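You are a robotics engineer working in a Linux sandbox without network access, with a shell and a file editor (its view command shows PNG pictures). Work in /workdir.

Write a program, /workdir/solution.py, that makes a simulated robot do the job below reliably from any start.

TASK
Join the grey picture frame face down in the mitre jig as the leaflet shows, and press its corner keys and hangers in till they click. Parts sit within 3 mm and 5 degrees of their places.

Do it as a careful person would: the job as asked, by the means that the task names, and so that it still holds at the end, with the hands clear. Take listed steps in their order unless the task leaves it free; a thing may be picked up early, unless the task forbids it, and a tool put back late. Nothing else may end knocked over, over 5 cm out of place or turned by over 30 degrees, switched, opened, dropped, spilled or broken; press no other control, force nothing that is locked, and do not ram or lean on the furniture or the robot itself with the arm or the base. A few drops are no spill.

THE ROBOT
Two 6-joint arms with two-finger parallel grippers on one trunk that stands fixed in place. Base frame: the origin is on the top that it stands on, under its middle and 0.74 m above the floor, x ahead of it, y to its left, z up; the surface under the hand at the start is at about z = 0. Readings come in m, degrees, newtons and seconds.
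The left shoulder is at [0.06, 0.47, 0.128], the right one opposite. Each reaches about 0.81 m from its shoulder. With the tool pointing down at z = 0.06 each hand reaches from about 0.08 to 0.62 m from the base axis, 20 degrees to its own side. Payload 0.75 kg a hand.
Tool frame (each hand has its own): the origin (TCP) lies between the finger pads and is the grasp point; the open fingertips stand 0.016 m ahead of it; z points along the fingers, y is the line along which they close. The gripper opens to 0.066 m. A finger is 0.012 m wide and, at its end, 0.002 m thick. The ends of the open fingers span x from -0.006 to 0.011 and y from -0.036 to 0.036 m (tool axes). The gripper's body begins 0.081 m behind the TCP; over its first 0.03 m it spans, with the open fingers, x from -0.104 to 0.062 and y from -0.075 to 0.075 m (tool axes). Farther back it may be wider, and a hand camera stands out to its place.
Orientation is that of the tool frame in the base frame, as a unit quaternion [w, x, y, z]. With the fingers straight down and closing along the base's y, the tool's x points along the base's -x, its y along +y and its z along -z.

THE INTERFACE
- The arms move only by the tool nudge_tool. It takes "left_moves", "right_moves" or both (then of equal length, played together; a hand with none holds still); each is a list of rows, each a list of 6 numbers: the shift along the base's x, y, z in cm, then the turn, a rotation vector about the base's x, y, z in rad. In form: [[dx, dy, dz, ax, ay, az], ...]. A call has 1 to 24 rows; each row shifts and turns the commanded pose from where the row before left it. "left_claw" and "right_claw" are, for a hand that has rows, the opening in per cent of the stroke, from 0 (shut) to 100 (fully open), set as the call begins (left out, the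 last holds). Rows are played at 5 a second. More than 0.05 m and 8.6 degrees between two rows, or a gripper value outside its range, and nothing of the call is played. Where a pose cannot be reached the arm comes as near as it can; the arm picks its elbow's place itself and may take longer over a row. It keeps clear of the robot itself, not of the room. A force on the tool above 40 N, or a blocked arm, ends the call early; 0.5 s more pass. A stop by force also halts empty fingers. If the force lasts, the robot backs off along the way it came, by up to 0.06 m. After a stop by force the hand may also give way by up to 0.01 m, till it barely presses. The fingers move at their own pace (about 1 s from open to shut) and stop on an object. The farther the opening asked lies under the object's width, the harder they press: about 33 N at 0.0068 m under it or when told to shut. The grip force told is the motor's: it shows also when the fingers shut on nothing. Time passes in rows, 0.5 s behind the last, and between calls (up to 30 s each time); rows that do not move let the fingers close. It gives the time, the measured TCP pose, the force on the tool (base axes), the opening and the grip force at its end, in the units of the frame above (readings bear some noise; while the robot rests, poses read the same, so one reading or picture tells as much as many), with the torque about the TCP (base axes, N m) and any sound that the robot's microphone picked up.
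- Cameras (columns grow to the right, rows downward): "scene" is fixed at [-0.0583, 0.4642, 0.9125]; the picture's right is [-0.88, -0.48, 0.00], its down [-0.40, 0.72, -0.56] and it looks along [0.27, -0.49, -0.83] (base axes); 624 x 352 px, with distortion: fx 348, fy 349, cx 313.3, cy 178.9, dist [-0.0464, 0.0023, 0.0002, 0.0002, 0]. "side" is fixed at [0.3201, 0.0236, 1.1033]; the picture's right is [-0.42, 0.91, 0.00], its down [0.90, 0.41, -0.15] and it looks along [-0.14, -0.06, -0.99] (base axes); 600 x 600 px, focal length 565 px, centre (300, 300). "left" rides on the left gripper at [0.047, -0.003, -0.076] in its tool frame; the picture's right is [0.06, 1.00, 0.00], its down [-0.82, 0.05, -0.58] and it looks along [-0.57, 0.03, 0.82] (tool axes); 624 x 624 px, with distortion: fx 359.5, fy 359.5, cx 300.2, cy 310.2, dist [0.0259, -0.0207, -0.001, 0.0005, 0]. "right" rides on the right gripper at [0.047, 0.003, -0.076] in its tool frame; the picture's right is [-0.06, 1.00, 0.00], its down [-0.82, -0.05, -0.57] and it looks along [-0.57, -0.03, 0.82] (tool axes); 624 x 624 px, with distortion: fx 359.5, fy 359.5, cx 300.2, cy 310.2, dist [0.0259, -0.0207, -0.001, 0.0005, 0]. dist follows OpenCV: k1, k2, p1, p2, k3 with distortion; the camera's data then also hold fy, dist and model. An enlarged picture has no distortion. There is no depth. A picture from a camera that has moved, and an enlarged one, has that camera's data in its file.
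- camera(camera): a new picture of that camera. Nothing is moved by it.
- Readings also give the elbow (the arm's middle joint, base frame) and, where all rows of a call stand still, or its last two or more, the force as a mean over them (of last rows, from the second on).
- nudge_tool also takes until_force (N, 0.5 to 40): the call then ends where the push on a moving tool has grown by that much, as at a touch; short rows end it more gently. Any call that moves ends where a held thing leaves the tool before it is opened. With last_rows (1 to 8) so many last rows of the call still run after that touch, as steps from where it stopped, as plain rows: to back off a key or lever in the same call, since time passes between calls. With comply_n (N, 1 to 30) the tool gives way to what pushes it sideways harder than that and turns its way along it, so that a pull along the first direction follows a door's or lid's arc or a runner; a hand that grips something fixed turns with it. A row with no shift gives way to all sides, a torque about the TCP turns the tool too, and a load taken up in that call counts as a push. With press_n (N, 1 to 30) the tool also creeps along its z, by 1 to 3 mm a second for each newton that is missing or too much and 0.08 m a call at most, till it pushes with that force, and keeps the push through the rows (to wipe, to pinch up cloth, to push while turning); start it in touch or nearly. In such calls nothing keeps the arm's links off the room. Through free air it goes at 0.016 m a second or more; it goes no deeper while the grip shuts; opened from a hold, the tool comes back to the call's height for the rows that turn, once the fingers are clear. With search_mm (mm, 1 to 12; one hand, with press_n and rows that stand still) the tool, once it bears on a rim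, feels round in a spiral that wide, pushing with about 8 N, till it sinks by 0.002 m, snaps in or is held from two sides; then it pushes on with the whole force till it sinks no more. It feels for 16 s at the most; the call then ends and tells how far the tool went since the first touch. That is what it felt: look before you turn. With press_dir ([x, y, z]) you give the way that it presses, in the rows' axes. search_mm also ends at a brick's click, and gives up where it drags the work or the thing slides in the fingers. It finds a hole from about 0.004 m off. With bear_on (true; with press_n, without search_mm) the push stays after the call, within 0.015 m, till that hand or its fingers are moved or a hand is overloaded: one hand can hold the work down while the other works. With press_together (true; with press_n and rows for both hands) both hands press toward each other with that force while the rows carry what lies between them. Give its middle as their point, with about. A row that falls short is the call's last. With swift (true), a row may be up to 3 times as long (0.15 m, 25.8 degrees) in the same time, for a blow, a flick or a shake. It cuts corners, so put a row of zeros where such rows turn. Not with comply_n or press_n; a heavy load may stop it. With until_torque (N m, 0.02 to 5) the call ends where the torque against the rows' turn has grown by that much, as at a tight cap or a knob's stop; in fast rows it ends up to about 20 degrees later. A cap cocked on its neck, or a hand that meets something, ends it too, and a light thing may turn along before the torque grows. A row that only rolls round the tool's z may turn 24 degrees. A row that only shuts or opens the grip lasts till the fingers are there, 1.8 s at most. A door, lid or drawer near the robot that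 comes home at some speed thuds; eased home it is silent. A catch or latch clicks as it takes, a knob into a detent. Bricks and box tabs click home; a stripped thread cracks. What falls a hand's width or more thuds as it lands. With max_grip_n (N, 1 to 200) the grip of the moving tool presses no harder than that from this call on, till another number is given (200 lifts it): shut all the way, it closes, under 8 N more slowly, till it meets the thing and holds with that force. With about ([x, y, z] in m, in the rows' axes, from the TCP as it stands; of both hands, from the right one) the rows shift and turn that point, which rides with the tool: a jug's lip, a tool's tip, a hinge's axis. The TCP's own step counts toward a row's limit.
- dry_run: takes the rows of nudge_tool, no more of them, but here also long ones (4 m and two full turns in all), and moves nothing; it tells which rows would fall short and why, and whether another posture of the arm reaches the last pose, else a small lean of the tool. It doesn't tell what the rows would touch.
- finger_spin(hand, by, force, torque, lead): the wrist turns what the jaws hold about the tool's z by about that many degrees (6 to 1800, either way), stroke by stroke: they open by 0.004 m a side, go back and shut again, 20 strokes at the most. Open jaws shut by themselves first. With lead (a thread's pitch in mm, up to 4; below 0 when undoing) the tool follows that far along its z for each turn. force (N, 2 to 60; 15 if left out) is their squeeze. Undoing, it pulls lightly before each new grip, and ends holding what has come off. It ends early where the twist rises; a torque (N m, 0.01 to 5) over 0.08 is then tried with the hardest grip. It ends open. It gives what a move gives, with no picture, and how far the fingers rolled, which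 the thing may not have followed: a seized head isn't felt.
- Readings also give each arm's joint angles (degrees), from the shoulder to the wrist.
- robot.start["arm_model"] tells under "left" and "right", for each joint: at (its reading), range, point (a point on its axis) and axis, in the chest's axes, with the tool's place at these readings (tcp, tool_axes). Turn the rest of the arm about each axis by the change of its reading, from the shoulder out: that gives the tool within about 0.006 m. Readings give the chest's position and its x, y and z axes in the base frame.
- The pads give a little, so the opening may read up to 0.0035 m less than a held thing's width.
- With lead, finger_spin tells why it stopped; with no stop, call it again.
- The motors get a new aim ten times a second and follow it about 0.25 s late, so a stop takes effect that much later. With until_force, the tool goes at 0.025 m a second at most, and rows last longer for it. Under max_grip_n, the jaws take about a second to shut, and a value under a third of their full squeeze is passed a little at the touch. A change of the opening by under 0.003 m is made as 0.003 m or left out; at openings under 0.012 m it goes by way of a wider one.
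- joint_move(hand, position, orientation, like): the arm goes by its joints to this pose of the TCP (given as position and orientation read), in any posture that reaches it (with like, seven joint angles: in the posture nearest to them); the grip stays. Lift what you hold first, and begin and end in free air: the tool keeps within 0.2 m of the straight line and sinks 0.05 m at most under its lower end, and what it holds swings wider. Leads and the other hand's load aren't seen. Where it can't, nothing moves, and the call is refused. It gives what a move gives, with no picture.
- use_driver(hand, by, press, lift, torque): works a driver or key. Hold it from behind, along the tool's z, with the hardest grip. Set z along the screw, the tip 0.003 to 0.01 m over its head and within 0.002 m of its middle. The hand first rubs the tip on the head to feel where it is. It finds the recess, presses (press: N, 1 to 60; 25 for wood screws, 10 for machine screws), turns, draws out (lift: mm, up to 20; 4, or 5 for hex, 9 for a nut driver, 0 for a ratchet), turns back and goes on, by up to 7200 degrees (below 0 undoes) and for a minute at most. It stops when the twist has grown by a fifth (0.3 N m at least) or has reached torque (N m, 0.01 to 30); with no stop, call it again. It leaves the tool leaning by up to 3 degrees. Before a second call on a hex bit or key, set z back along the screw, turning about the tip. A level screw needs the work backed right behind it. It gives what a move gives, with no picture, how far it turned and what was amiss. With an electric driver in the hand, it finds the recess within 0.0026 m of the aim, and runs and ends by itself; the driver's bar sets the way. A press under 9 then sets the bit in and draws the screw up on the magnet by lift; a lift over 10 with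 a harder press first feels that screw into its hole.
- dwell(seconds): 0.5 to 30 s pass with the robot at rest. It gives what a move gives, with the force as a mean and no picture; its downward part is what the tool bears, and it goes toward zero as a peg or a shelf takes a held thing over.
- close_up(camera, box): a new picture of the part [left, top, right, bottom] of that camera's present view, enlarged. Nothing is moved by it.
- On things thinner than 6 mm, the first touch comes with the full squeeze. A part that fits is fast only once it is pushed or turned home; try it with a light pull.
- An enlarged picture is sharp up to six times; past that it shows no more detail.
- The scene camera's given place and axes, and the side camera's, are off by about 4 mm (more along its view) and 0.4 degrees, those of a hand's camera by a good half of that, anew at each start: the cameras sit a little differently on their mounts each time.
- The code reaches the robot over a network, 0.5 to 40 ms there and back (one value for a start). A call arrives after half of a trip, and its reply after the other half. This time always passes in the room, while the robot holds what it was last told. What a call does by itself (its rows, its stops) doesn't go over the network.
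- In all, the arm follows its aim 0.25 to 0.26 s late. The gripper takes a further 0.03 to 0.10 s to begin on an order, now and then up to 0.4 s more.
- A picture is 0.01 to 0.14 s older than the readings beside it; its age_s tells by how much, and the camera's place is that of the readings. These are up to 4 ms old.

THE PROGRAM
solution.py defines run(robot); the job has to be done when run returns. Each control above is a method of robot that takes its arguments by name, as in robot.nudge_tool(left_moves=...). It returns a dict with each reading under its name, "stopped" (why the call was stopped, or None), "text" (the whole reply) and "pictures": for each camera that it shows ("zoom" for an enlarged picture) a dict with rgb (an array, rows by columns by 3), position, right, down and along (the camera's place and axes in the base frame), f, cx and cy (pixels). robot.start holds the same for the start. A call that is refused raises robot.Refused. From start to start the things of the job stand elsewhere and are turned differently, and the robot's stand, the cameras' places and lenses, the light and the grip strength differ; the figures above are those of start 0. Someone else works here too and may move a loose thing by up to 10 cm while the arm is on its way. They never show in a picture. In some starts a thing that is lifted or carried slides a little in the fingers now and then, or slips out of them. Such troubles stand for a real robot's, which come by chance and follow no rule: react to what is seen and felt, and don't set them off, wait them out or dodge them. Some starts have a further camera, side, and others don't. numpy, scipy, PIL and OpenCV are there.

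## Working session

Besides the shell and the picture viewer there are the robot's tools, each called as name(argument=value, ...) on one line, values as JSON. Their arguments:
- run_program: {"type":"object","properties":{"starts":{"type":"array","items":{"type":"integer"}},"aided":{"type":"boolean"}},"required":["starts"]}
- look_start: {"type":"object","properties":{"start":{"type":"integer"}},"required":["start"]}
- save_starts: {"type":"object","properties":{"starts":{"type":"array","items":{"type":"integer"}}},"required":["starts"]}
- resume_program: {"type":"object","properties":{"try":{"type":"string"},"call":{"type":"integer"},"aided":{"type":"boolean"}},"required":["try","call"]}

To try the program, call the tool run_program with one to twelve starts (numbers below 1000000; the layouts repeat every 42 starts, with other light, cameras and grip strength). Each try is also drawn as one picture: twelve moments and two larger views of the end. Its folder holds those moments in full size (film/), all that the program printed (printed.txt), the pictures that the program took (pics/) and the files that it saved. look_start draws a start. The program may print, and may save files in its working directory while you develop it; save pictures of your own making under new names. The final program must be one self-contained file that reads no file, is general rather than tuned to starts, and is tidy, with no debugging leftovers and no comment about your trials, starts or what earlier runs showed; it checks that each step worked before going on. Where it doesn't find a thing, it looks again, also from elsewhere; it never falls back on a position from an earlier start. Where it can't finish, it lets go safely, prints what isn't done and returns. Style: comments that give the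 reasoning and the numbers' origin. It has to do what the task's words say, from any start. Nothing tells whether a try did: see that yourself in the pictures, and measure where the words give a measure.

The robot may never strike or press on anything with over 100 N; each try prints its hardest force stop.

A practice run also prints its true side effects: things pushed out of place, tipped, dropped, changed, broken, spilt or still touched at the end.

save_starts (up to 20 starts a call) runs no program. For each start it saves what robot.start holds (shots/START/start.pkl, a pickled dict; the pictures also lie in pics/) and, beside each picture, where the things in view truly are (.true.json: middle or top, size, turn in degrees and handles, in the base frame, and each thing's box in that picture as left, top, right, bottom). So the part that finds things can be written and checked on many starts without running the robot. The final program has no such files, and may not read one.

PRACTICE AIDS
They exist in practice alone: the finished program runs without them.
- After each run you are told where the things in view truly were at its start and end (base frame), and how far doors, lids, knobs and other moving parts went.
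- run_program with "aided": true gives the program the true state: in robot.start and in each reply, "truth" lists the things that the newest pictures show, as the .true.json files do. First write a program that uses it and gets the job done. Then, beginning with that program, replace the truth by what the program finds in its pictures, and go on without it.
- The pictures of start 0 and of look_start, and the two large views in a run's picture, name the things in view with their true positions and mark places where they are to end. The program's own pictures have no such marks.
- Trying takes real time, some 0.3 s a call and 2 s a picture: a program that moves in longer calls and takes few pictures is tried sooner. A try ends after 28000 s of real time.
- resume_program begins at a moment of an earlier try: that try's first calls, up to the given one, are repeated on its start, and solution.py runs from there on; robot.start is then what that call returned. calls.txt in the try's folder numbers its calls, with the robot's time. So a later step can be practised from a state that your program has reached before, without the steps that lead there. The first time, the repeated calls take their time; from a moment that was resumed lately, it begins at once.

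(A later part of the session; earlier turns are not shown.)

```bash
cd /workdir; python dev/s.py 027_start15 | cut -c1-200 | sed -n 1,40p; cat dev/s.py; cat dev/v.py
```

```text
== stage #18 t=30 wall 90 ['drilled long moulding']
  pick moulding [292.5 267.7 20.3] cost 1.9 0 26 0
  pick moulding [292.5 273.1 15.8] cost 0.9 0 26 0
  gripped 27.4
  to drilled long moulding [368.9 -82.2 34.0] [0.0 0.0 89.4] hand z [0.0 -0.3 -1.0] x 0.3
  laid [5.2 5.8 0.7]
TROUBLE the drilled long moulding does not go down in the jig
== stage #41 t=80 wall 134 ['drilled long moulding']
  to drilled long moulding [369.3 -82.5 34.0] [0.0 0.0 89.3] hand z [0.0 -0.3 -1.0] x 0.3
  laid [5.7 8.6 1.5]
TROUBLE the drilled long moulding does not go down in the jig
== stage #54 t=94 wall 152 ['drilled long moulding']
  to drilled long moulding [369.3 -82.4 34.0] [0.0 0.0 89.3] hand z [0.0 -0.2 -1.0] x 0.2
  laid [5.3 5.7 0.9]
TROUBLE the drilled long moulding does not go down in the jig
== stage #69 t=109 wall 173 ['drilled long moulding']
  to drilled long moulding [369.3 -82.5 34.0] [0.0 0.0 89.3] hand z [0.0 -0.2 -1.0] x 0.2
  laid [0.4 0.5 1.1]
  released True [368.9 -82.8 23.8]
== stage #87 t=127 wall 198 ['plain long moulding']
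  pick moulding [300.8 213.6 15.4] cost 1.0 0 2 0
  pick moulding [301.8 214.3 16.3] cost -0.0 0 2 0
  gripped 27.1
  to plain long moulding [217.3 -80.7 34.0] [-0.0 -0.0 -90.7] hand z [-0.0 -0.3 -1.0] x -0.3
  laid [1.6 0.1 0.4]
  released True [216.7 -79.5 24.4]
== stage #110 t=159 wall 236 ['drilled short moulding']
  pick moulding [309.7 154.9 16.0] cost 0.4 0 4 0
  pick moulding [309.0 153.8 16.4] cost -0.6 0 4 0
  gripped 27.1
  to drilled short moulding [294.7 23.7 34.0] [0.0 0.0 179.3] hand z [0.0 -0.0 -1.0] x 0.0
  laid [1.2 0.0 0.5]
  released True [294.0 24.0 23.9]
== stage #137 t=197 wall 279 ['plain short moulding']
  pick moulding [287.6 331.9 18.7] cost 5.7 0 4 0
  pick moulding [285.9 331.6 16.4] cost 4.6 0 4 0
  gripped 27.1
  to rest [134.3 -20.2 20.0] [-0.0 -0.0 -90.0] hand z [-0.0 0.0 -1.0] x 0.0
  REFOUND corner key [33.9 12.6 0.6 0.1 -2.7 63.2] 0.98 1.13
  released False [133.9 -19.8 9.8]
import sys,re
# compact view of say.txt: python s.py RUN [lo hi] [kinds]
d=sys.argv[1]; lo,hi=(int(sys.argv[2]),int(sys.argv[3])) if len(sys.argv)>3 else (0,10**6); more=sys.argv[4].split(',') if len(sys.argv)>4 else []
n=0; buf=[]; out=[]
def flush():
    global buf
    if buf: out.append('      settle x%d '%(len(buf)-1)+buf[0][buf[0].index('['):buf[0].index(']')+1]+' -> '+buf[-1][buf[-1].index('['):]); buf=[]
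for l in open('/workdir/runs/%s/say.txt'%d):
    l=re.sub(r'(?<=\S) +',' ',l.rstrip()).replace('[ ','['); w=l.split()
    if not w: continue
    m=re.search(r'#(\d+)',l)
    if m: n=int(m.group(1))
    if not lo<=n<=hi: continue
    if w[0]=='settle' and 'settle' in more:
        if w[1]=='0': flush()
        buf.append(l); continue
    if w[0] in('settle','landmark','track','found','picture','truth','load','fingers','leaflet','press','tries') and l.startswith('    ') and w[0] not in more: continue
    flush(); out.append(l[:170])
flush(); print('\n'.join(out))
import sys,glob,cv2
from dbg import sheet
d='/workdir/runs/'+sys.argv[1]; F=sorted(glob.glob(d+'/v/*.jpg')); sel=[]
for a in sys.argv[2:]:
    if '-' in a: lo,hi=map(int,a.split('-')); sel+=[f for f in F if lo<=int(f[-12:-8])<=hi]
    else: sel+=[f for f in F if int(f[-12:-8])==int(a)]
ims=[cv2.imread(f) for f in sel][:12]; n=len(ims); cols=1 if n==1 else 2 if n in(2,4) else 3 if n<=6 else 4
s=min(1,1500/(cols*936)); sheet([cv2.resize(i,None,fx=s,fy=s,interpolation=cv2.INTER_AREA) for i in ims],cols)
```

```bash
cd /workdir; python dev/s.py 027_start18 68 92 settle,truth,load,picture,track,landmark | cut -c1-200; cd dev; python v.py 027_start18 70-92
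```

```text
    picture #68 left tips [213.6 -29.3 54.0]
      truth plain long moulding [214.0 -31.0 24.0] -90.0 0 err [0.1 0.1 -0.2] dyaw 0.8 tilt 0.5
  released True [214.2 -29.5 23.8]
== stage #68 t=118 wall 171 ['drilled short moulding']
  pick moulding [273.2 193.6 15.0] cost 0.3 0 4 0
    landmark jig 0.91 13 0 [-0.3 0.0 -0.1 -0.0 0.0 -0.0]
    landmark board 0.83 65 0 [-0.1 0.1 0.1 0.0 0.0 0.1]
    landmark board 0.00 0 0 [0.0 0.0 0.0 0.0 0.0 0.0]
    track moulding [273.2 193.6 15.0] 0.50/0.31/0.85 [6.6 14.4 2.1 -0.4 0.0 -0.3]
    picture #70 left tips [275.2 193.9 53.5]
      truth drilled short moulding [322.0 199.0 16.0] -10.0 0 err [-40.1 6.3 1.2] dyaw 0.6 tilt 0.1
  pick moulding [281.9 206.7 17.2] cost -0.7 0 4 0
      settle x1 [-4.5 13.5 21.4 0.5 0.3 0.2] -> [-0.4 0.2 -0.4 0.2 -0.2 0.2] 0.3 [-0.4 -1.2 5.6]
    landmark jig 0.00 0 0 [0.0 0.0 0.0 0.0 0.0 0.0]
    landmark board 0.83 54 0 [-0.3 -0.2 -0.2 -0.0 0.1 0.1]
    landmark board 0.00 0 0 [0.0 0.0 0.0 0.0 0.0 0.0]
    track moulding [281.9 206.7 17.2] 0.59/0.58/0.76 [-2.3 0.2 -1.3 0.1 -0.1 0.1]
    picture #72 left tips [281.6 206.7 32.0]
      truth drilled short moulding [322.0 199.0 16.0] -10.0 0 err [-42.3 6.8 -0.1] dyaw 0.8 tilt 0.2
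      settle x1 [1.9 0.1 19.1 0.2 -0.2 0.0] -> [-1.2 0.5 -0.8 0.3 -0.2 0.1] 0.8 [-0.2 1.1 5.6]
  gripped 27.2
    load 0.54 207 [0.2 0.2 0.1 -0.2 -0.2 0.0]
    landmark jig 0.00 0 0 [0.0 0.0 0.0 0.0 0.0 0.0]
    landmark board 0.89 31 0 [0.1 0.0 0.1 -0.0 -0.0 -0.0]
    landmark board 0.00 0 0 [0.0 0.0 0.0 0.0 0.0 0.0]
    picture #77 left tips [277.9 205.9 38.4]
      truth LOAD drilled short moulding [321.0 198.0 43.0] -10.0 0 err [-41.9 6.4 -0.2] dyaw 1.0 tilt 0.2
  to drilled short moulding [288.7 77.4 34.0] [-0.0 -0.0 -179.2] hand z [0.0 -0.0 -1.0] x 0.0
    load 0.54 207 [-0.1 0.0 0.1 -0.2 -0.0 0.0]
    landmark jig 0.80 81 0 [-0.1 -0.5 0.5 -0.1 -0.1 0.1]
    landmark board 0.90 37 0 [0.1 -0.1 0.0 0.1 0.0 -0.0]
    landmark board 0.00 0 0 [0.0 0.0 0.0 0.0 0.0 0.0]
    picture #81 left tips [289.7 78.0 50.8]
      truth LOAD drilled short moulding [251.0 77.0 56.0] 180.0 0 err [37.6 -0.5 -0.8] dyaw 0.8 tilt 0.1
      settle x2 [-0.2 -2.0 -8.2 0.0 0.1 -0.0] -> [0.1 0.5 1.0 0.0 -0.4 0.0] 0.8 [1.9 -3.9 3.1]
    load 0.55 207 [-0.0 -0.0 -0.2 -0.0 -0.3 0.1]
    landmark jig 0.81 109 0 [0.1 0.1 0.5 -0.1 -0.1 0.0]
    landmark board 0.88 34 0 [0.0 0.1 0.1 0.1 0.0 -0.0]
    landmark board 0.00 0 0 [0.0 0.0 0.0 0.0 0.0 0.0]
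    picture #84 left tips [289.9 80.4 41.5]
      truth LOAD drilled short moulding [251.0 79.0 46.0] 180.0 1 err [37.7 -0.1 -0.3] dyaw 0.8 tilt 0.0
      settle x2 [0.0 0.4 -5.7 0.0 -0.0 -0.0] -> [0.2 -0.1 -0.8 -0.3 -0.1 -0.1] 2.0 [2.4 -2.8 7.2]
      settle x1 [0.2 2.3 -8.8 -0.3 -0.1 -0.1] -> [0.6 0.8 -2.0 -0.2 -0.0 0.3] 0.0 [-4.3 10.6 4.0]
      settle x2 [0.6 0.8 -11.5 -0.2 -0.0 0.3] -> [2.1 -1.7 -8.3 -0.9 -0.6 0.2] 0.0 [2.7 -2.3 17.8]
    load 0.53 209 [-1.2 -0.1 1.0 1.1 -9.4 -0.2]
    landmark jig 0.80 122 0 [0.1 -0.3 -0.3 0.0 -0.0 0.0]
    landmark board 0.81 29 0 [0.0 -0.0 -0.1 0.2 0.0 -0.0]
    landmark board 0.00 0 0 [0.0 0.0 0.0 0.0 0.0 0.0]
    picture #90 left tips [291.9 76.1 26.9]
      truth LOAD drilled short moulding [253.0 75.0 39.0] 179.0 9 err [37.3 -0.5 -6.8] dyaw 1.1 tilt 9.0
  laid [2.3 8.2 9.0]
TROUBLE the drilled short moulding does not go down in the jig
== stage #91 t=152 wall 212 ['drilled short moulding']
  to drilled short moulding [288.5 77.5 34.0] [-0.0 -0.0 -179.2] hand z [0.2 0.0 -1.0] x 0.2
    load 0.54 210 [0.2 0.0 -0.2 -0.2 -0.0 0.0]
    landmark jig 0.77 126 0 [-0.7 -0.1 -0.2 0.1 0.1 -0.0]
    landmark board 0.89 38 0 [-0.1 -0.2 -0.1 0.1 -0.0 0.0]
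    landmark board 0.00 0 0 [0.0 0.0 0.0 0.0 0.0 0.0]
```

View /workdir/dev/m.png

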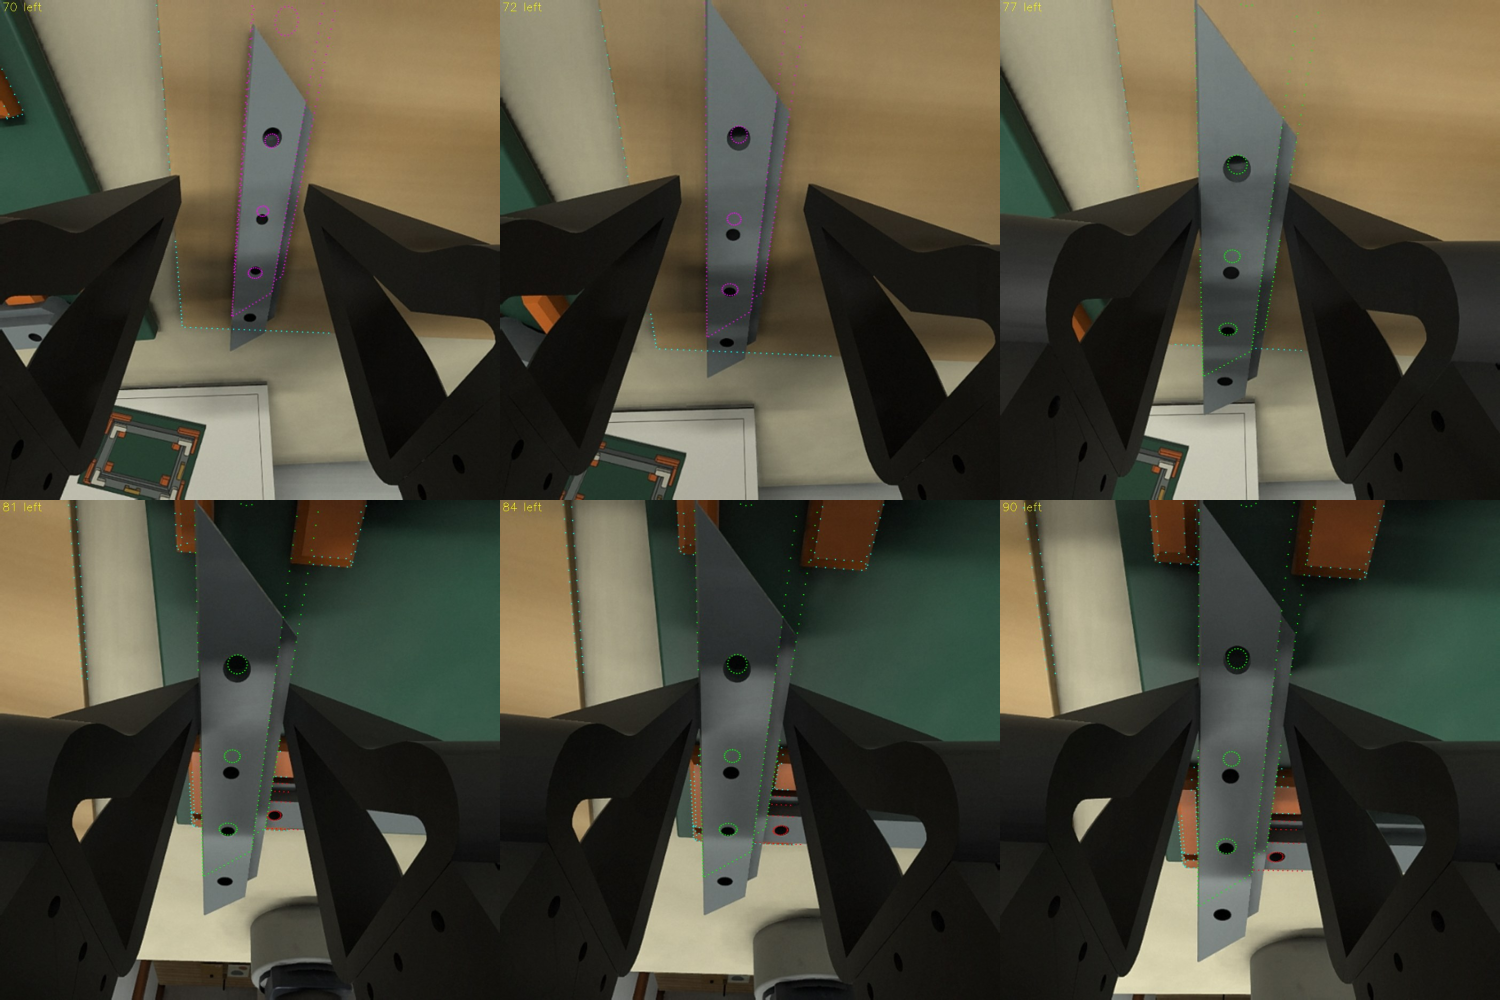

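```bash
cd /workdir; python dev/s.py 027_start15 22 86 settle,truth,load,picture | cut -c1-200 | head -70; cd dev; python v.py 027_start15 28-42
```

```text
    picture #23 left tips [312.9 276.5 31.7]
      truth plain long moulding [295.0 215.0 16.0] 8.0 0 err [3.0 -0.5 -0.6] dyaw -0.5 tilt 0.6
      truth drilled long moulding [287.0 274.0 16.0] 8.0 0 err [2.7 0.3 -0.1] dyaw -0.5 tilt 0.4
      truth plain short moulding [278.0 334.0 16.0] 8.0 0 err [6.8 -1.0 2.7] dyaw -0.8 tilt 2.0
      settle x1 [-4.2 -0.7 18.2 -0.2 -0.2 -0.2] -> [0.3 -0.2 -0.3 -0.1 -0.1 0.1] 0.2 [2.2 0.1 5.2]
  gripped 27.4
    load 0.89 224 [0.0 0.1 0.4 0.6 0.3 0.1]
    picture #28 left tips [311.1 276.2 37.3]
      truth plain long moulding [295.0 215.0 16.0] 8.0 0 err [3.0 -0.4 -0.6] dyaw -0.4 tilt 0.7
      truth LOAD drilled long moulding [286.0 275.0 41.0] 8.0 1 err [2.8 -0.2 0.5] dyaw -0.3 tilt 0.8
  to drilled long moulding [368.9 -82.2 34.0] [0.0 0.0 89.4] hand z [0.0 -0.3 -1.0] x 0.3
    load 0.85 224 [0.0 -0.0 0.1 -0.1 -0.0 -0.0]
    picture #30 left tips [368.1 -60.8 49.9]
      truth LOAD drilled long moulding [364.0 -78.0 54.0] 90.0 1 err [0.5 -1.1 -0.0] dyaw -0.7 tilt 0.5
      settle x1 [-1.7 -1.3 -7.0 0.1 0.5 0.1] -> [-0.3 -0.7 1.5 0.0 0.6 -0.1] 0.9 [-7.0 12.0 1.1]
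    load 0.85 224 [-0.0 -0.0 -0.0 0.1 -0.0 -0.0]
    picture #32 left tips [368.7 -62.4 41.7]
      truth LOAD drilled long moulding [365.0 -80.0 46.0] 90.0 1 err [0.1 -0.6 -0.2] dyaw -0.6 tilt 0.6
      settle x4 [-0.1 -0.6 -5.8 -0.1 0.5 -0.0] -> [1.3 0.4 -1.2 0.2 -0.4 -0.2] 1.8 [13.2 -19.4 -1.8]
      settle x1 [1.4 0.4 -9.2 0.2 -0.4 -0.2] -> [-0.4 -1.0 0.1 0.0 -0.2 0.2] 0.0 [3.3 -4.4 5.3]
      settle x2 [-0.4 -1.0 -9.4 0.0 -0.2 0.2] -> [-0.3 -0.3 -1.7 0.7 -0.0 -0.1] 0.0 [0.9 -0.3 6.4]
    load 0.87 224 [0.0 0.0 0.0 0.0 -0.0 -0.1]
    picture #40 left tips [369.9 -68.0 25.5]
      truth LOAD drilled long moulding [365.0 -79.0 24.0] 90.0 1 err [1.2 -7.1 5.8] dyaw -0.6 tilt 0.7
  laid [5.2 5.8 0.7]
TROUBLE the drilled long moulding does not go down in the jig
== stage #41 t=80 wall 134 ['drilled long moulding']
  to drilled long moulding [369.3 -82.5 34.0] [0.0 0.0 89.3] hand z [0.0 -0.3 -1.0] x 0.3
    load 0.85 224 [0.0 0.0 0.1 -0.2 0.3 -0.0]
    picture #44 left tips [370.2 -57.3 49.9]
      truth LOAD drilled long moulding [366.0 -74.0 54.0] 90.0 1 err [0.4 -1.3 0.5] dyaw -0.7 tilt 0.8
      settle x3 [-5.5 0.4 -7.5 0.3 -0.7 0.0] -> [-0.9 -0.9 2.1 0.0 0.3 -0.1] 0.4 [1.9 -2.0 3.2]
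    load 0.85 224 [-0.0 0.0 -0.0 0.1 -0.0 0.0]
    picture #48 left tips [368.9 -61.9 40.4]
      truth LOAD drilled long moulding [365.0 -79.0 44.0] 90.0 0 err [0.2 -1.0 0.6] dyaw -0.5 tilt 0.4
      settle x1 [-0.9 -0.7 -4.6 -0.1 0.4 -0.2] -> [-0.3 -0.9 1.1 -0.1 0.3 0.2] 0.7 [1.3 -2.4 4.6]
      settle x1 [-0.3 -0.9 -6.9 -0.1 0.3 0.2] -> [0.5 -0.4 -1.5 0.1 -0.1 0.1] 0.0 [13.6 -21.2 -1.1]
      settle x2 [0.5 -0.4 -11.0 0.1 -0.1 0.1] -> [0.7 0.5 -4.6 0.2 -0.1 -0.1] 0.0 [-14.1 21.3 1.5]
    load 0.86 224 [0.3 0.1 0.5 -0.4 1.3 -0.0]
    picture #53 left tips [370.5 -68.4 27.8]
      truth LOAD drilled long moulding [366.0 -81.0 27.0] 90.0 2 err [0.7 -5.6 5.6] dyaw -0.7 tilt 1.5
  laid [5.7 8.6 1.5]
TROUBLE the drilled long moulding does not go down in the jig
== stage #54 t=94 wall 152 ['drilled long moulding']
  to drilled long moulding [369.3 -82.4 34.0] [0.0 0.0 89.3] hand z [0.0 -0.2 -1.0] x 0.2
    load 0.84 224 [0.0 -0.0 0.1 -0.2 0.2 -0.0]
    picture #57 left tips [369.6 -56.9 48.2]
      truth LOAD drilled long moulding [366.0 -74.0 52.0] 90.0 1 err [-0.1 -1.0 0.6] dyaw -0.6 tilt 0.4
      settle x2 [-5.8 -0.1 -5.6 0.4 -0.2 -0.1] -> [0.6 -0.5 1.8 -0.2 0.2 0.1] 2.3 [2.6 -4.0 -5.9]
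    load 0.84 224 [-0.0 0.0 0.0 0.0 -0.0 0.0]
    picture #60 left tips [369.2 -63.2 40.8]
      truth LOAD drilled long moulding [365.0 -80.0 45.0] 90.0 0 err [0.5 -1.4 0.1] dyaw -0.7 tilt 0.3
      settle x4 [0.5 -0.5 -5.1 -0.2 0.3 0.1] -> [-0.2 -0.6 -1.9 0.3 0.0 0.1] 0.3 [16.2 -25.5 -1.2]
      settle x1 [-0.2 -0.6 -9.9 0.3 0.0 0.1] -> [0.4 -0.5 -1.1 0.3 -0.1 -0.1] 0.0 [2.9 -4.0 3.7]
      settle x2 [0.4 -0.4 -10.6 0.3 -0.1 -0.1] -> [0.3 0.3 -2.2 1.1 0.3 -0.1] 0.0 [6.6 -7.4 8.7]
    load 0.86 223 [0.0 0.0 0.1 0.3 0.1 -0.2]
    picture #68 left tips [370.4 -68.0 25.4]
      truth LOAD drilled long moulding [366.0 -80.0 24.0] 90.0 1 err [0.6 -6.2 5.7] dyaw -0.8 tilt 0.9
  laid [5.3 5.7 0.9]
TROUBLE the drilled long moulding does not go down in the jig
== stage #69 t=109 wall 173 ['drilled long moulding']
  to drilled long moulding [369.3 -82.5 34.0] [0.0 0.0 89.3] hand z [0.0 -0.2 -1.0] x 0.2
    load 0.84 222 [0.0 -0.0 0.1 -0.2 0.3 0.0]
    picture #72 left tips [371.0 -58.3 49.7]
      truth LOAD drilled long moulding [367.0 -75.0 54.0] 90.0 1 err [0.3 -1.4 0.4] dyaw -0.5 tilt 0.7
      settle x5 [-4.4 1.4 -7.4 0.3 -0.7 -0.2] -> [-0.2 -0.1 1.7 -0.4 0.2 0.0] 2.3 [5.4 -9.5 -4.7]
    load 0.84 222 [-0.0 0.0 -0.0 0.0 -0.1 0.0]
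    picture #78 left tips [369.6 -62.3 40.7]
      truth LOAD drilled long moulding [366.0 -80.0 45.0] 90.0 0 err [-0.1 -0.5 0.1] dyaw -0.7 tilt 0.5
      settle x1 [-0.4 -0.1 -5.0 -0.4 0.3 0.0] -> [-0.6 0.7 -1.3 -0.1 -0.0 -0.1] 0.7 [16.7 -26.3 -0.3]
```

View /workdir/dev/m.png

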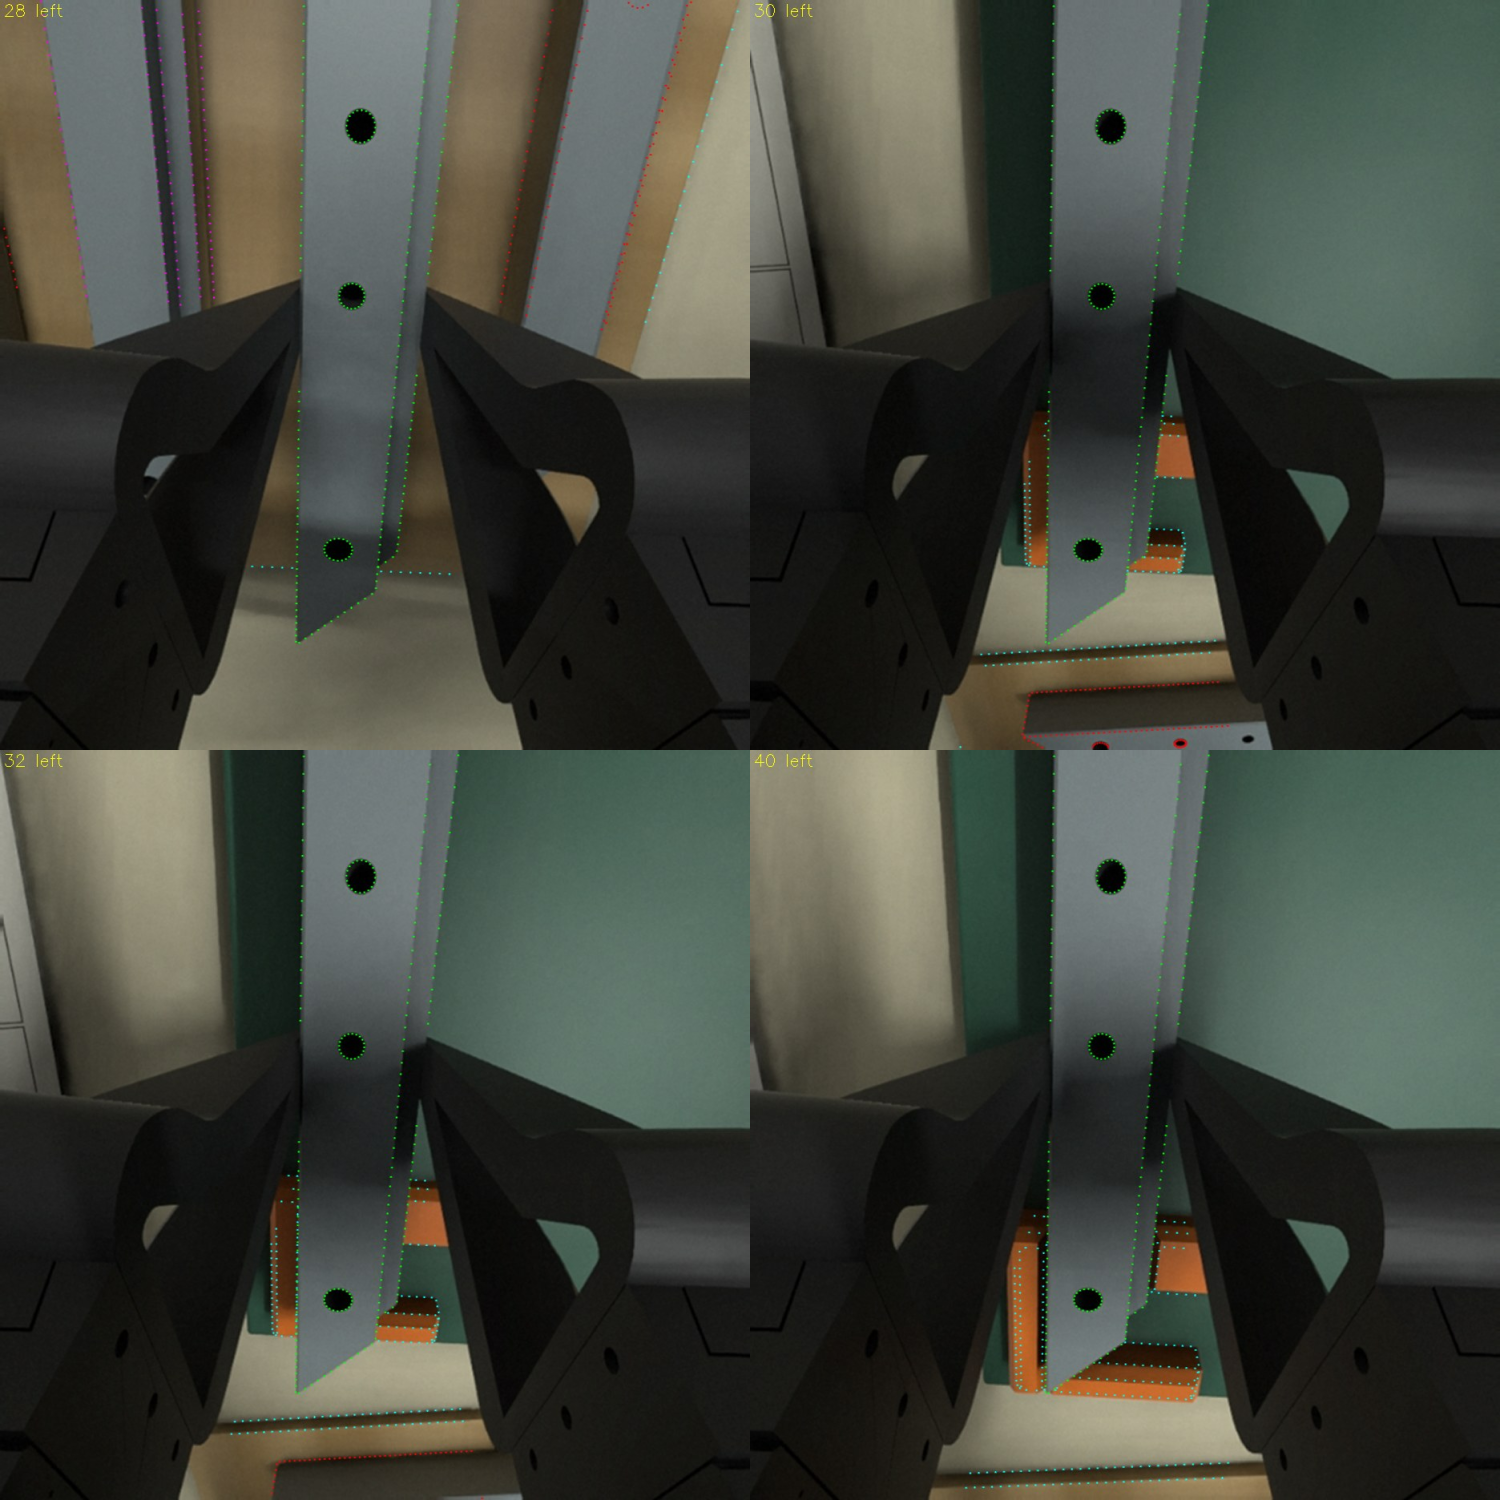

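```bash
cd /workdir; python dev/s.py 027_start15 28 86 landmark,picture,truth | grep -v "0.00 0 0" | cut -c1-200 | head -50; cat src/45_calibration.py src/30_vision.py
```

```text
    picture #28 left tips [311.1 276.2 37.3]
      truth plain long moulding [295.0 215.0 16.0] 8.0 0 err [3.0 -0.4 -0.6] dyaw -0.4 tilt 0.7
      truth LOAD drilled long moulding [286.0 275.0 41.0] 8.0 1 err [2.8 -0.2 0.5] dyaw -0.3 tilt 0.8
  to drilled long moulding [368.9 -82.2 34.0] [0.0 0.0 89.4] hand z [0.0 -0.3 -1.0] x 0.3
    landmark jig 0.82 80 0 [2.3 -1.4 1.8 -0.1 -0.2 -0.1]
    landmark board 0.76 61 0 [-0.6 0.7 0.4 0.3 0.0 0.1]
    picture #30 left tips [368.1 -60.8 49.9]
      truth LOAD drilled long moulding [364.0 -78.0 54.0] 90.0 1 err [0.5 -1.1 -0.0] dyaw -0.7 tilt 0.5
    landmark jig 0.84 107 0 [-0.1 -0.2 0.4 -0.1 -0.1 -0.0]
    landmark board 0.74 58 0 [-0.1 0.6 0.4 0.3 -0.0 0.1]
    picture #32 left tips [368.7 -62.4 41.7]
      truth LOAD drilled long moulding [365.0 -80.0 46.0] 90.0 1 err [0.1 -0.6 -0.2] dyaw -0.6 tilt 0.6
    landmark jig 0.84 142 0 [-0.1 -0.0 0.2 -0.1 -0.0 -0.1]
    landmark board 0.82 60 1 [-0.1 9.3 -5.5 0.2 0.1 0.1]
    picture #40 left tips [369.9 -68.0 25.5]
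      truth LOAD drilled long moulding [365.0 -79.0 24.0] 90.0 1 err [1.2 -7.1 5.8] dyaw -0.6 tilt 0.7
  laid [5.2 5.8 0.7]
TROUBLE the drilled long moulding does not go down in the jig
== stage #41 t=80 wall 134 ['drilled long moulding']
  to drilled long moulding [369.3 -82.5 34.0] [0.0 0.0 89.3] hand z [0.0 -0.3 -1.0] x 0.3
    landmark jig 0.83 84 0 [0.5 -4.4 3.8 0.2 -0.0 -0.1]
    landmark board 0.80 61 0 [0.1 -1.2 -1.0 0.1 0.1 -0.0]
    picture #44 left tips [370.2 -57.3 49.9]
      truth LOAD drilled long moulding [366.0 -74.0 54.0] 90.0 1 err [0.4 -1.3 0.5] dyaw -0.7 tilt 0.8
    landmark jig 0.80 106 0 [-0.2 -0.0 0.7 0.0 -0.1 -0.1]
    landmark board 0.77 60 0 [0.1 0.3 -0.6 0.2 0.0 0.1]
    picture #48 left tips [368.9 -61.9 40.4]
      truth LOAD drilled long moulding [365.0 -79.0 44.0] 90.0 0 err [0.2 -1.0 0.6] dyaw -0.5 tilt 0.4
    landmark jig 0.83 155 0 [0.6 -0.3 1.0 -0.1 0.0 0.0]
    landmark board 0.83 62 1 [0.1 8.6 -5.7 0.1 0.0 0.3]
    picture #53 left tips [370.5 -68.4 27.8]
      truth LOAD drilled long moulding [366.0 -81.0 27.0] 90.0 2 err [0.7 -5.6 5.6] dyaw -0.7 tilt 1.5
  laid [5.7 8.6 1.5]
TROUBLE the drilled long moulding does not go down in the jig
== stage #54 t=94 wall 152 ['drilled long moulding']
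  to drilled long moulding [369.3 -82.4 34.0] [0.0 0.0 89.3] hand z [0.0 -0.2 -1.0] x 0.2
    landmark jig 0.85 78 0 [0.6 -4.0 3.8 0.1 -0.1 -0.0]
    landmark board 0.79 62 0 [0.5 -1.7 -1.1 0.1 0.1 -0.1]
    picture #57 left tips [369.6 -56.9 48.2]
      truth LOAD drilled long moulding [366.0 -74.0 52.0] 90.0 1 err [-0.1 -1.0 0.6] dyaw -0.6 tilt 0.4
    landmark jig 0.86 112 0 [-0.1 -0.1 0.6 0.0 -0.0 -0.1]
    landmark board 0.75 61 0 [0.1 0.1 -0.7 0.2 0.1 -0.0]
    picture #60 left tips [369.2 -63.2 40.8]
      truth LOAD drilled long moulding [365.0 -80.0 45.0] 90.0 0 err [0.5 -1.4 0.1] dyaw -0.7 tilt 0.3
    landmark jig 0.86 150 0 [0.4 -0.2 0.9 -0.0 0.1 0.0]
    landmark board 0.83 62 1 [0.1 8.7 -5.7 0.1 0.1 0.1]
    picture #68 left tips [370.4 -68.0 25.4]
      truth LOAD drilled long moulding [366.0 -80.0 24.0] 90.0 1 err [0.6 -6.2 5.7] dyaw -0.8 tilt 0.9
  laid [5.3 5.7 0.9]
TROUBLE the drilled long moulding does not go down in the jig


# ----------------------------------------------------------------------------- where the cameras truly are

class Calibration:
    """A Kalman filter over each arm's errors and the place (x, y, yaw) of each landmark.

    An arm's errors are an offset of each joint, a sag under its own weight, the camera's seat on
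    its mount, and a small wander for all else, which is forgotten as the hand moves on."""

    WANDER = np.r_[[0.5 * MM] * 3, [0.12 * DEG] * 3]
    DOUBT = np.r_[[3 * DEG] * 5, 5 * DEG, [3 * DEG] * 4, [2.5 * MM] * 3, [0.4 * DEG] * 3, WANDER]
    LANDMARK_DOUBT = [30 * MM, 30 * MM, 8 * DEG]
    # What is tried where a landmark fits badly: a handicap, and by how many mm the arm may be further
    # off than thought and the landmark may have been pushed.
    SURPRISES = (0, 0, 0), (0.1, 2, 1.5), (0.25, 2, 15)

    def __init__(self, chains):
        size = len(self.DOUBT)
        self.chains = chains
        self.slots = {side: slice(k * size, (k + 1) * size) for k, side in enumerate(chains)}
        self.state, self.doubt = np.zeros(size * len(chains)), np.tile(self.DOUBT, len(chains))
        self.seen_from = {}
        self.forget()

    def forget(self):
        """Keeps the estimates as a first guess, so that the same pictures can be gone through again."""
        self.cov = np.diag(self.doubt ** 2)

    def add(self, name, T):
        self.slots[name] = slice(len(self.state), len(self.state) + 3)
        self.state = np.r_[self.state, T[:2, 3], np.arctan2(T[1, 0], T[0, 0])]
        self.doubt = np.r_[self.doubt, self.LANDMARK_DOUBT]
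        self.cov = block_diag(self.cov, np.diag(np.square(self.LANDMARK_DOUBT)))

    def landmark(self, name, state=None):
        x, y, yaw = (self.state if state is None else state)[self.slots[name]]
        return pose((x, y, 0), about(Z, yaw))

    def _errors(self, side, q, state):
        """What has to be added to the joint readings q, and the camera's pose in the tool's frame."""
        own = state[self.slots[side]]
        sag = own[6:10] * self.chains[side].leverage(q + own[:6])
        return own[:6] + sag @ np.eye(6)[1:5], MOUNTS[side] @ motion(own[10:16] + own[16:])

    def camera(self, side, q, state=None):
        offsets, mount = self._errors(side, q, self.state if state is None else state)
        return self.chains[side].forward(q + offsets) @ mount

    def joints(self, side, camera):
        """The readings at which the camera has this pose (or many)."""
        q = true = self.chains[side].joints(camera @ inv(self._errors(side, np.zeros(6), self.state)[1]))
        for _ in range(2):
            q = true - self._errors(side, q, self.state)[0]
        return q

    def move(self, side, q):
        """Lets the wander fade: to a third over 0.1 m, with a radian counting as 0.2 m."""
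        T = self.chains[side].forward(q)
        way = difference(T, self.seen_from.get(side, T))
        kept = np.exp(-(norm(way[:3]) + 0.2 * norm(way[3:])) / 0.1)
        wander = np.arange(self.slots[side].stop - 6, self.slots[side].stop)
        self.state[wander] *= kept
        self.cov[wander] *= kept
        self.cov[:, wander] *= kept
        self.cov[wander, wander] += (1 - kept ** 2) * self.WANDER ** 2
        self.seen_from[side] = T

    def expect(self, side, q, name):
        """For each surprise: its handicap, the landmark's pose in the camera's frame and its covariance,
        its gain on the state, and the state's covariance."""
        def seen(state):
            return inv(self.camera(side, q, state)) @ self.landmark(name, state)
        T, H = seen(self.state), np.zeros((6, len(self.state)))
        for k in np.r_[self.slots[side], self.slots[name]]:
            H[:, k] = difference(seen(self.state + 1e-5 * (np.arange(len(self.state)) == k)), T) / 1e-5
        for handicap, wander, push in self.SURPRISES:
            extra = np.zeros(len(self.state))
            extra[self.slots[side]][-6:-3] = wander * MM
            extra[self.slots[name]] = push * MM, push * MM, 0.3 * push * DEG
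            doubt = self.cov + np.diag(extra ** 2)
            cov = H @ doubt @ H.T + spread(0.3, 0.1)
            yield handicap, T, cov, np.linalg.solve(cov, H @ doubt).T, doubt

    def correct(self, expected, fit):
        _, T, cov, gain, doubt = expected
        self.state = self.state + gain @ difference(fit.T, T)
        self.cov = doubt - gain @ (cov - fit.cov) @ gain.T
        self.cov = (self.cov + self.cov.T) / 2


# ----------------------------------------------------------------------------- pictures

# Brightness, red over green and green over blue. Taken of logarithms, a shadow only shifts the
# first, and a colour cast only shifts the other two.
TONES = np.float32([[1 / 3, 1 / 3, 1 / 3], [1, -1, 0], [0, 1, -1]])

# The least and the greatest tones of each colour, less those of the table top in the same camera.
COLOURS = {"orange": ((-1.6, 0.38, -9), (9, 9, 9)),
           "wood": ((-1.3, 0.035, 0.02), (9, 0.3, 9)),
           "grey": ((-1.5, -0.135, -0.22), (9, -0.06, -0.11)),
           "white": ((-0.9, -0.06, -0.15), (9, 0.02, -0.055)),
           "brass": ((-2.2, 0.01, 0.45), (9, 0.44, 9))}


class View:
    """A picture, freed of lens distortion."""

    def __init__(self, picture):
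        rgb = picture["rgb"]
        self.f = picture["f"]
        self.centre = np.array([picture["cx"], picture["cy"]]) - 0.5
        self.valid = np.ones(rgb.shape[:2], np.uint8)
        if "dist" in picture:
            given, wanted = (np.array([[self.f, 0, self.centre[0]], [0, fy, self.centre[1]], [0, 0, 1]])
                             for fy in (picture["fy"], self.f))
            maps = cv2.initUndistortRectifyMap(given, np.asarray(picture["dist"]), None, wanted,
                                               rgb.shape[1::-1], cv2.CV_32FC1)
            rgb = cv2.remap(rgb, *maps, cv2.INTER_CUBIC, borderMode=cv2.BORDER_REPLICATE)
            self.valid = cv2.remap(self.valid, *maps, cv2.INTER_NEAREST)
        self.rgb = rgb
        axes = np.array([picture["right"], picture["down"], picture["along"]]).T
        self.pose = pose(picture["position"], Rotation.from_matrix(axes).as_matrix())
        self.soft = cv2.GaussianBlur(rgb.astype(np.float32), (0, 0), 0.7) + 8
        self.tones = cv2.transform(np.log(self.soft), TONES)
        self.table, self.masks = None, {}

    def mask(self, colour):
        """From 0 to 1, how surely each pixel has the colour."""
        if colour not in self.masks:
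            tones = cv2.GaussianBlur(self.tones, (0, 0), 0.8) - self.table
            least, most = np.float32(COLOURS[colour])
            inside = (np.minimum(tones - least, most - tones) / np.float32([0.3, 0.03, 0.04])).min(2)
            self.masks[colour] = cv2.GaussianBlur(np.clip(inside + 0.5, 0, 1), (0, 0), 0.8)
        return self.masks[colour]

    def project(self, points):
        """Pixels of points given in the camera's frame."""
        return np.clip(points[..., :2] / np.maximum(points[..., 2:], 1e-3) * self.f + self.centre, -2e4, 2e4)

    def rays(self, pixels):
        flat = (np.asarray(pixels, float) - self.centre) / self.f
        return np.concatenate([flat, np.ones_like(flat[..., :1])], -1)

    def shows(self, pixels):
        return sample(self.valid, np.r_[pixels, [(0, 0)]][:, None], cv2.INTER_NEAREST)[:-1, 0] > 0

    def silhouette(self, solids, T, grow=0):
        """The pixels covered by convex solids that stand at T in the camera's frame."""
        image = np.zeros_like(self.valid)
        for corners in solids:
            points = apply(T, corners)
            points = points[points[:, 2] > 0.005]
            if len(points) > 2:
                outline = cv2.convexHull((self.project(points) * 8).round().astype(np.int32))
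                cv2.fillConvexPoly(image, outline, 1, shift=3)
        return cv2.dilate(image, np.ones((2 * grow + 1,) * 2)) > 0


def sample(image, pixels, how=cv2.INTER_LINEAR, border=cv2.BORDER_CONSTANT):
    return cv2.remap(image, pixels.astype(np.float32), None, how, borderMode=border)


def visible_edges(view, shape, T, covers=(), outline=False):
    """The edge points of shape, at T in the camera's frame, that the picture should show.

    Gives their numbers, their pixels, and the edges' normals in the picture, pointing outward."""
    index, across = shape.edges(inv(T)[:3, 3], outline)
    points = apply(T, shape.points[index])
    seen = (points[:, 2] > 0.02) & view.shows(view.project(points))
    # Drawn 4 mm nearer, the points aren't hidden by what they rest on if the pose is a little off.
    for other, place in covers:
        back = inv(place)
        seen[seen] = ~other.hides(back[:3, 3], apply(back, (points - 4 * MM * unit(points))[seen]))
    index, across = index[seen], across[seen]
    pixels, ahead, outside = (view.project(apply(T, shape.points[index] + 1e-5 * step))
                              for step in (0, shape.tangents[index], across))
    normals = unit((ahead - pixels)[:, ::-1] * [1, -1] + 1e-12)
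    normals *= np.where((normals * (outside - pixels)).sum(1) < 0, -1, 1)[:, None]
    return index, pixels, normals


def edge_candidates(view, pixels, normals, rim, reach, mask):
    """Offsets and weights of the picture's edges along each normal.

    On a hole's rim only steps into the dark count; elsewhere, with a mask, only steps out of it."""
    steps = np.arange(-reach - 1, reach + 2, dtype=float)
    line = pixels[:, None] + steps[:, None] * normals[:, None]
    sideways = (normals[:, ::-1] * [1, -1])[:, None]

    def along(image):
        return sum(sample(image, line + s * sideways, border=cv2.BORDER_REPLICATE) for s in (-1.5, 0, 1.5)) / 3
    profile = along(view.soft)
    change = (np.gradient(profile, axis=1) / profile) @ TONES.T
    # Hue counts double: shadows have none. 0.012 a pixel is about three times the grain.
    strength = np.sqrt(change ** 2 @ np.float32([1, 4, 4])) / 0.012
    strength[rim] = np.maximum(-change[rim, :, 0], 0) / 0.03
    # An edge lies where the plain values change fastest, not their logarithms.
    steep = strength * profile.mean(2)
    if mask is not None:
        steep[~rim] = strength[~rim] = np.maximum(-np.gradient(along(mask), axis=1), 0)[~rim] / 0.02
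    before, here, after, strength = steep[:, :-2], steep[:, 1:-1], steep[:, 2:], strength[:, 1:-1]
    peak = (here > before) & (here >= after) & (strength > 1)
    peak &= sample(view.valid, line[:, 1:-1], cv2.INTER_NEAREST) > 0
    offsets = steps[1:-1] + 0.5 * (after - before) / np.maximum(2 * here - before - after, 1e-6) * peak
    weights = peak * strength ** 2 / (strength ** 2 + 9)
    best = np.argsort(-weights, axis=1)[:, :6]
    return np.take_along_axis(offsets, best, 1), np.take_along_axis(weights, best, 1)


class Fit:
    """A shape's pose in the camera's frame, its covariance, and how well the edges agree."""

    def __init__(self, T, cov, score=0.0, count=0):
        self.T, self.cov, self.score, self.count = T, cov, score, count


def edge_motion(view, T, points, normals):
    """How many pixels each edge point moves along its normal for a small change of the pose T."""
    inside = apply(T, points)
    pull = np.c_[normals, -(normals * inside[:, :2]).sum(1) / inside[:, 2]] * view.f / inside[:, 2:]
    pull = pull @ T[:3, :3]
    return np.c_[pull, np.cross(points, pull)]


def fit_edges(view, shape, prior, cov, covers=(), mask=None, widest=99):
    """Moves shape from its prior pose onto the picture's edges.

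    Each point looks for its edge in a band as wide as the prior is unsure of it, and the bands
    narrow down to a pixel. While they are wide, only the holes and the colour mask's outline are used."""
    T, stiffness = prior, np.linalg.inv(cov)
    index, _, normals = visible_edges(view, shape, T, covers)
    if len(index) < 8:
        return Fit(T, cov)
    J = edge_motion(view, T, shape.points[index], normals)
    unsure = np.sqrt(((J @ cov) * J).sum(1).mean())
    widest = np.clip(unsure, 2, widest)
    for band in np.geomspace(widest, 0.5, 2 + int(1.5 * np.log2(widest))):
        coarse = mask is not None and band > 2
        index, pixels, normals = visible_edges(view, shape, T, covers, coarse)
        if len(index) < 8:
            return Fit(T, cov)
        J = edge_motion(view, T, shape.points[index], normals)
        width = np.hypot(0.9, band * np.sqrt(((J @ cov) * J).sum(1)) / unsure)
        offsets, weights = edge_candidates(view, pixels, normals, shape.rim[index],
                                           int(min(2.5 * width.max() + 2, 90)), mask if coarse else None)
        # Neighbouring points err alike, so all of them count as some sixty independent ones.
        share = 1 / apply(T, shape.points[index])[:, 2]
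        share /= share.sum()
        trust = share * min(len(index), 60) / (0.25 + 0.1 * width ** 2)
        away, change = difference(T, prior), np.zeros(6)
        for _ in range(8):
            match = weights * np.exp(-0.5 * ((offsets - (J @ change)[:, None]) / width[:, None]) ** 2)
            total = match.sum(1) + 1e-9
            goal = (match * offsets).sum(1) / total
            weighted = J.T * (trust * total / (total + 0.15))
            info = weighted @ J
            change = np.linalg.solve(info + stiffness, weighted @ goal - stiffness @ away)
        T = T @ motion(change)
    return Fit(T, np.linalg.inv(info + stiffness), share @ match.max(1), len(index))


def best_fit(view, shape, covers, tries):
    """Fits from several beginnings (handicap, prior, covariance, mask, widest band), the likeliest first.

    Highlights and dark faces can mislead a free fit, so it has to win by its handicap."""
    fits = []
    for handicap, prior, cov, mask, widest in tries:
        if fits and max(fit.score for _, fit in fits) > 0.85 - handicap:
            break
        fit = fit_edges(view, shape, prior, cov, covers, mask, widest)
        fit.attempt = len(fits)
        fits.append((fit.score - handicap, fit))
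    say('     tries', ' '.join('%.2f' % fit.score for _, fit in fits))  #DBG
    return max(fits, key=lambda pair: pair[0])[1]
```

```bash
cd /workdir; for r in runs/025* runs/026* runs/027*; do grep -hE "landmark [a-z]+ 0\.[5-9][0-9] [0-9]+ [12] " $r/say.txt | sed "s|^ *|$(basename $r) |" | tr -s ' '; done | head -70; echo; cat runs/025*/say.txt runs/026*/say.txt runs/027*/say.txt | grep -E "^ +landmark [a-z]+ 0\.[5-9]" | wc -l
```

```text
025_start5 landmark jig 0.80 289 1 [ 0.1 -0.7 -0.8 -0.3 0.2 -0.0]
026_start11 landmark jig 0.82 245 1 [ 0.3 0.0 0.9 -0.0 -0.1 -0.0]
026_start11 landmark jig 0.81 121 1 [ 0.1 -0.8 0.2 -0.1 -0.1 -0.0]
026_start13 landmark jig 0.63 85 1 [-0.1 5.1 0.4 -0.1 0.0 -0.1]
026_start13 landmark jig 0.80 140 2 [-0.2 -5.5 -0.1 0.0 0.0 0.0]
026_start9 landmark board 0.94 38 2 [ 2.9 24.7 -5.5 0.1 -0.0 -0.9]
026_start9 landmark board 0.72 859 2 [ -3.6 -39.5 -5.1 -0.5 0.0 -0.2]
026_start9 landmark board 0.81 94 1 [ 2.9 6.9 3.5 0.2 0.1 -0.7]
026_start9 landmark jig 0.74 286 1 [-3.5 -2.2 -4.5 -0.1 0.2 -0.2]
026_start9 landmark jig 0.74 262 1 [-3.8 -2.1 -4.0 -0.1 0.2 -0.1]
027_start14 landmark board 0.79 382 1 [-6.1 1.5 -0.4 -0.1 -0.1 -0.6]
027_start15 landmark board 0.82 60 1 [-0.1 9.3 -5.5 0.2 0.1 0.1]
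027_start15 landmark board 0.83 62 1 [ 0.1 8.6 -5.7 0.1 0.0 0.3]
027_start15 landmark board 0.83 62 1 [ 0.1 8.7 -5.7 0.1 0.1 0.1]
027_start15 landmark jig 0.70 109 1 [ 2.3 0.8 3.7 0.3 -0.1 -0.2]
027_start15 landmark jig 0.79 202 1 [-1.4 -1.3 -2.4 -0.2 -0.1 0.3]
027_start16 landmark jig 0.82 141 1 [ 1.0 -0.7 -0.4 -0.1 -0.1 0.2]
027_start16 landmark board 0.75 125 1 [ 0.2 -2.3 0.3 0.0 -0.0 0.0]
027_start17 landmark jig 0.79 322 1 [-0.2 1.8 -0.5 -0.1 0.0 0.0]
027_start17 landmark jig 0.82 106 1 [ 0.9 -1.7 -0.5 -0.1 0.0 0.1]
027_start19 landmark board 0.72 64 1 [ 1.3 8.4 -5.5 0.1 0.1 0.0]
027_start19 landmark board 0.83 136 1 [-4.8 -1.2 -1.3 -0.1 0.1 -0.3]

3151
```

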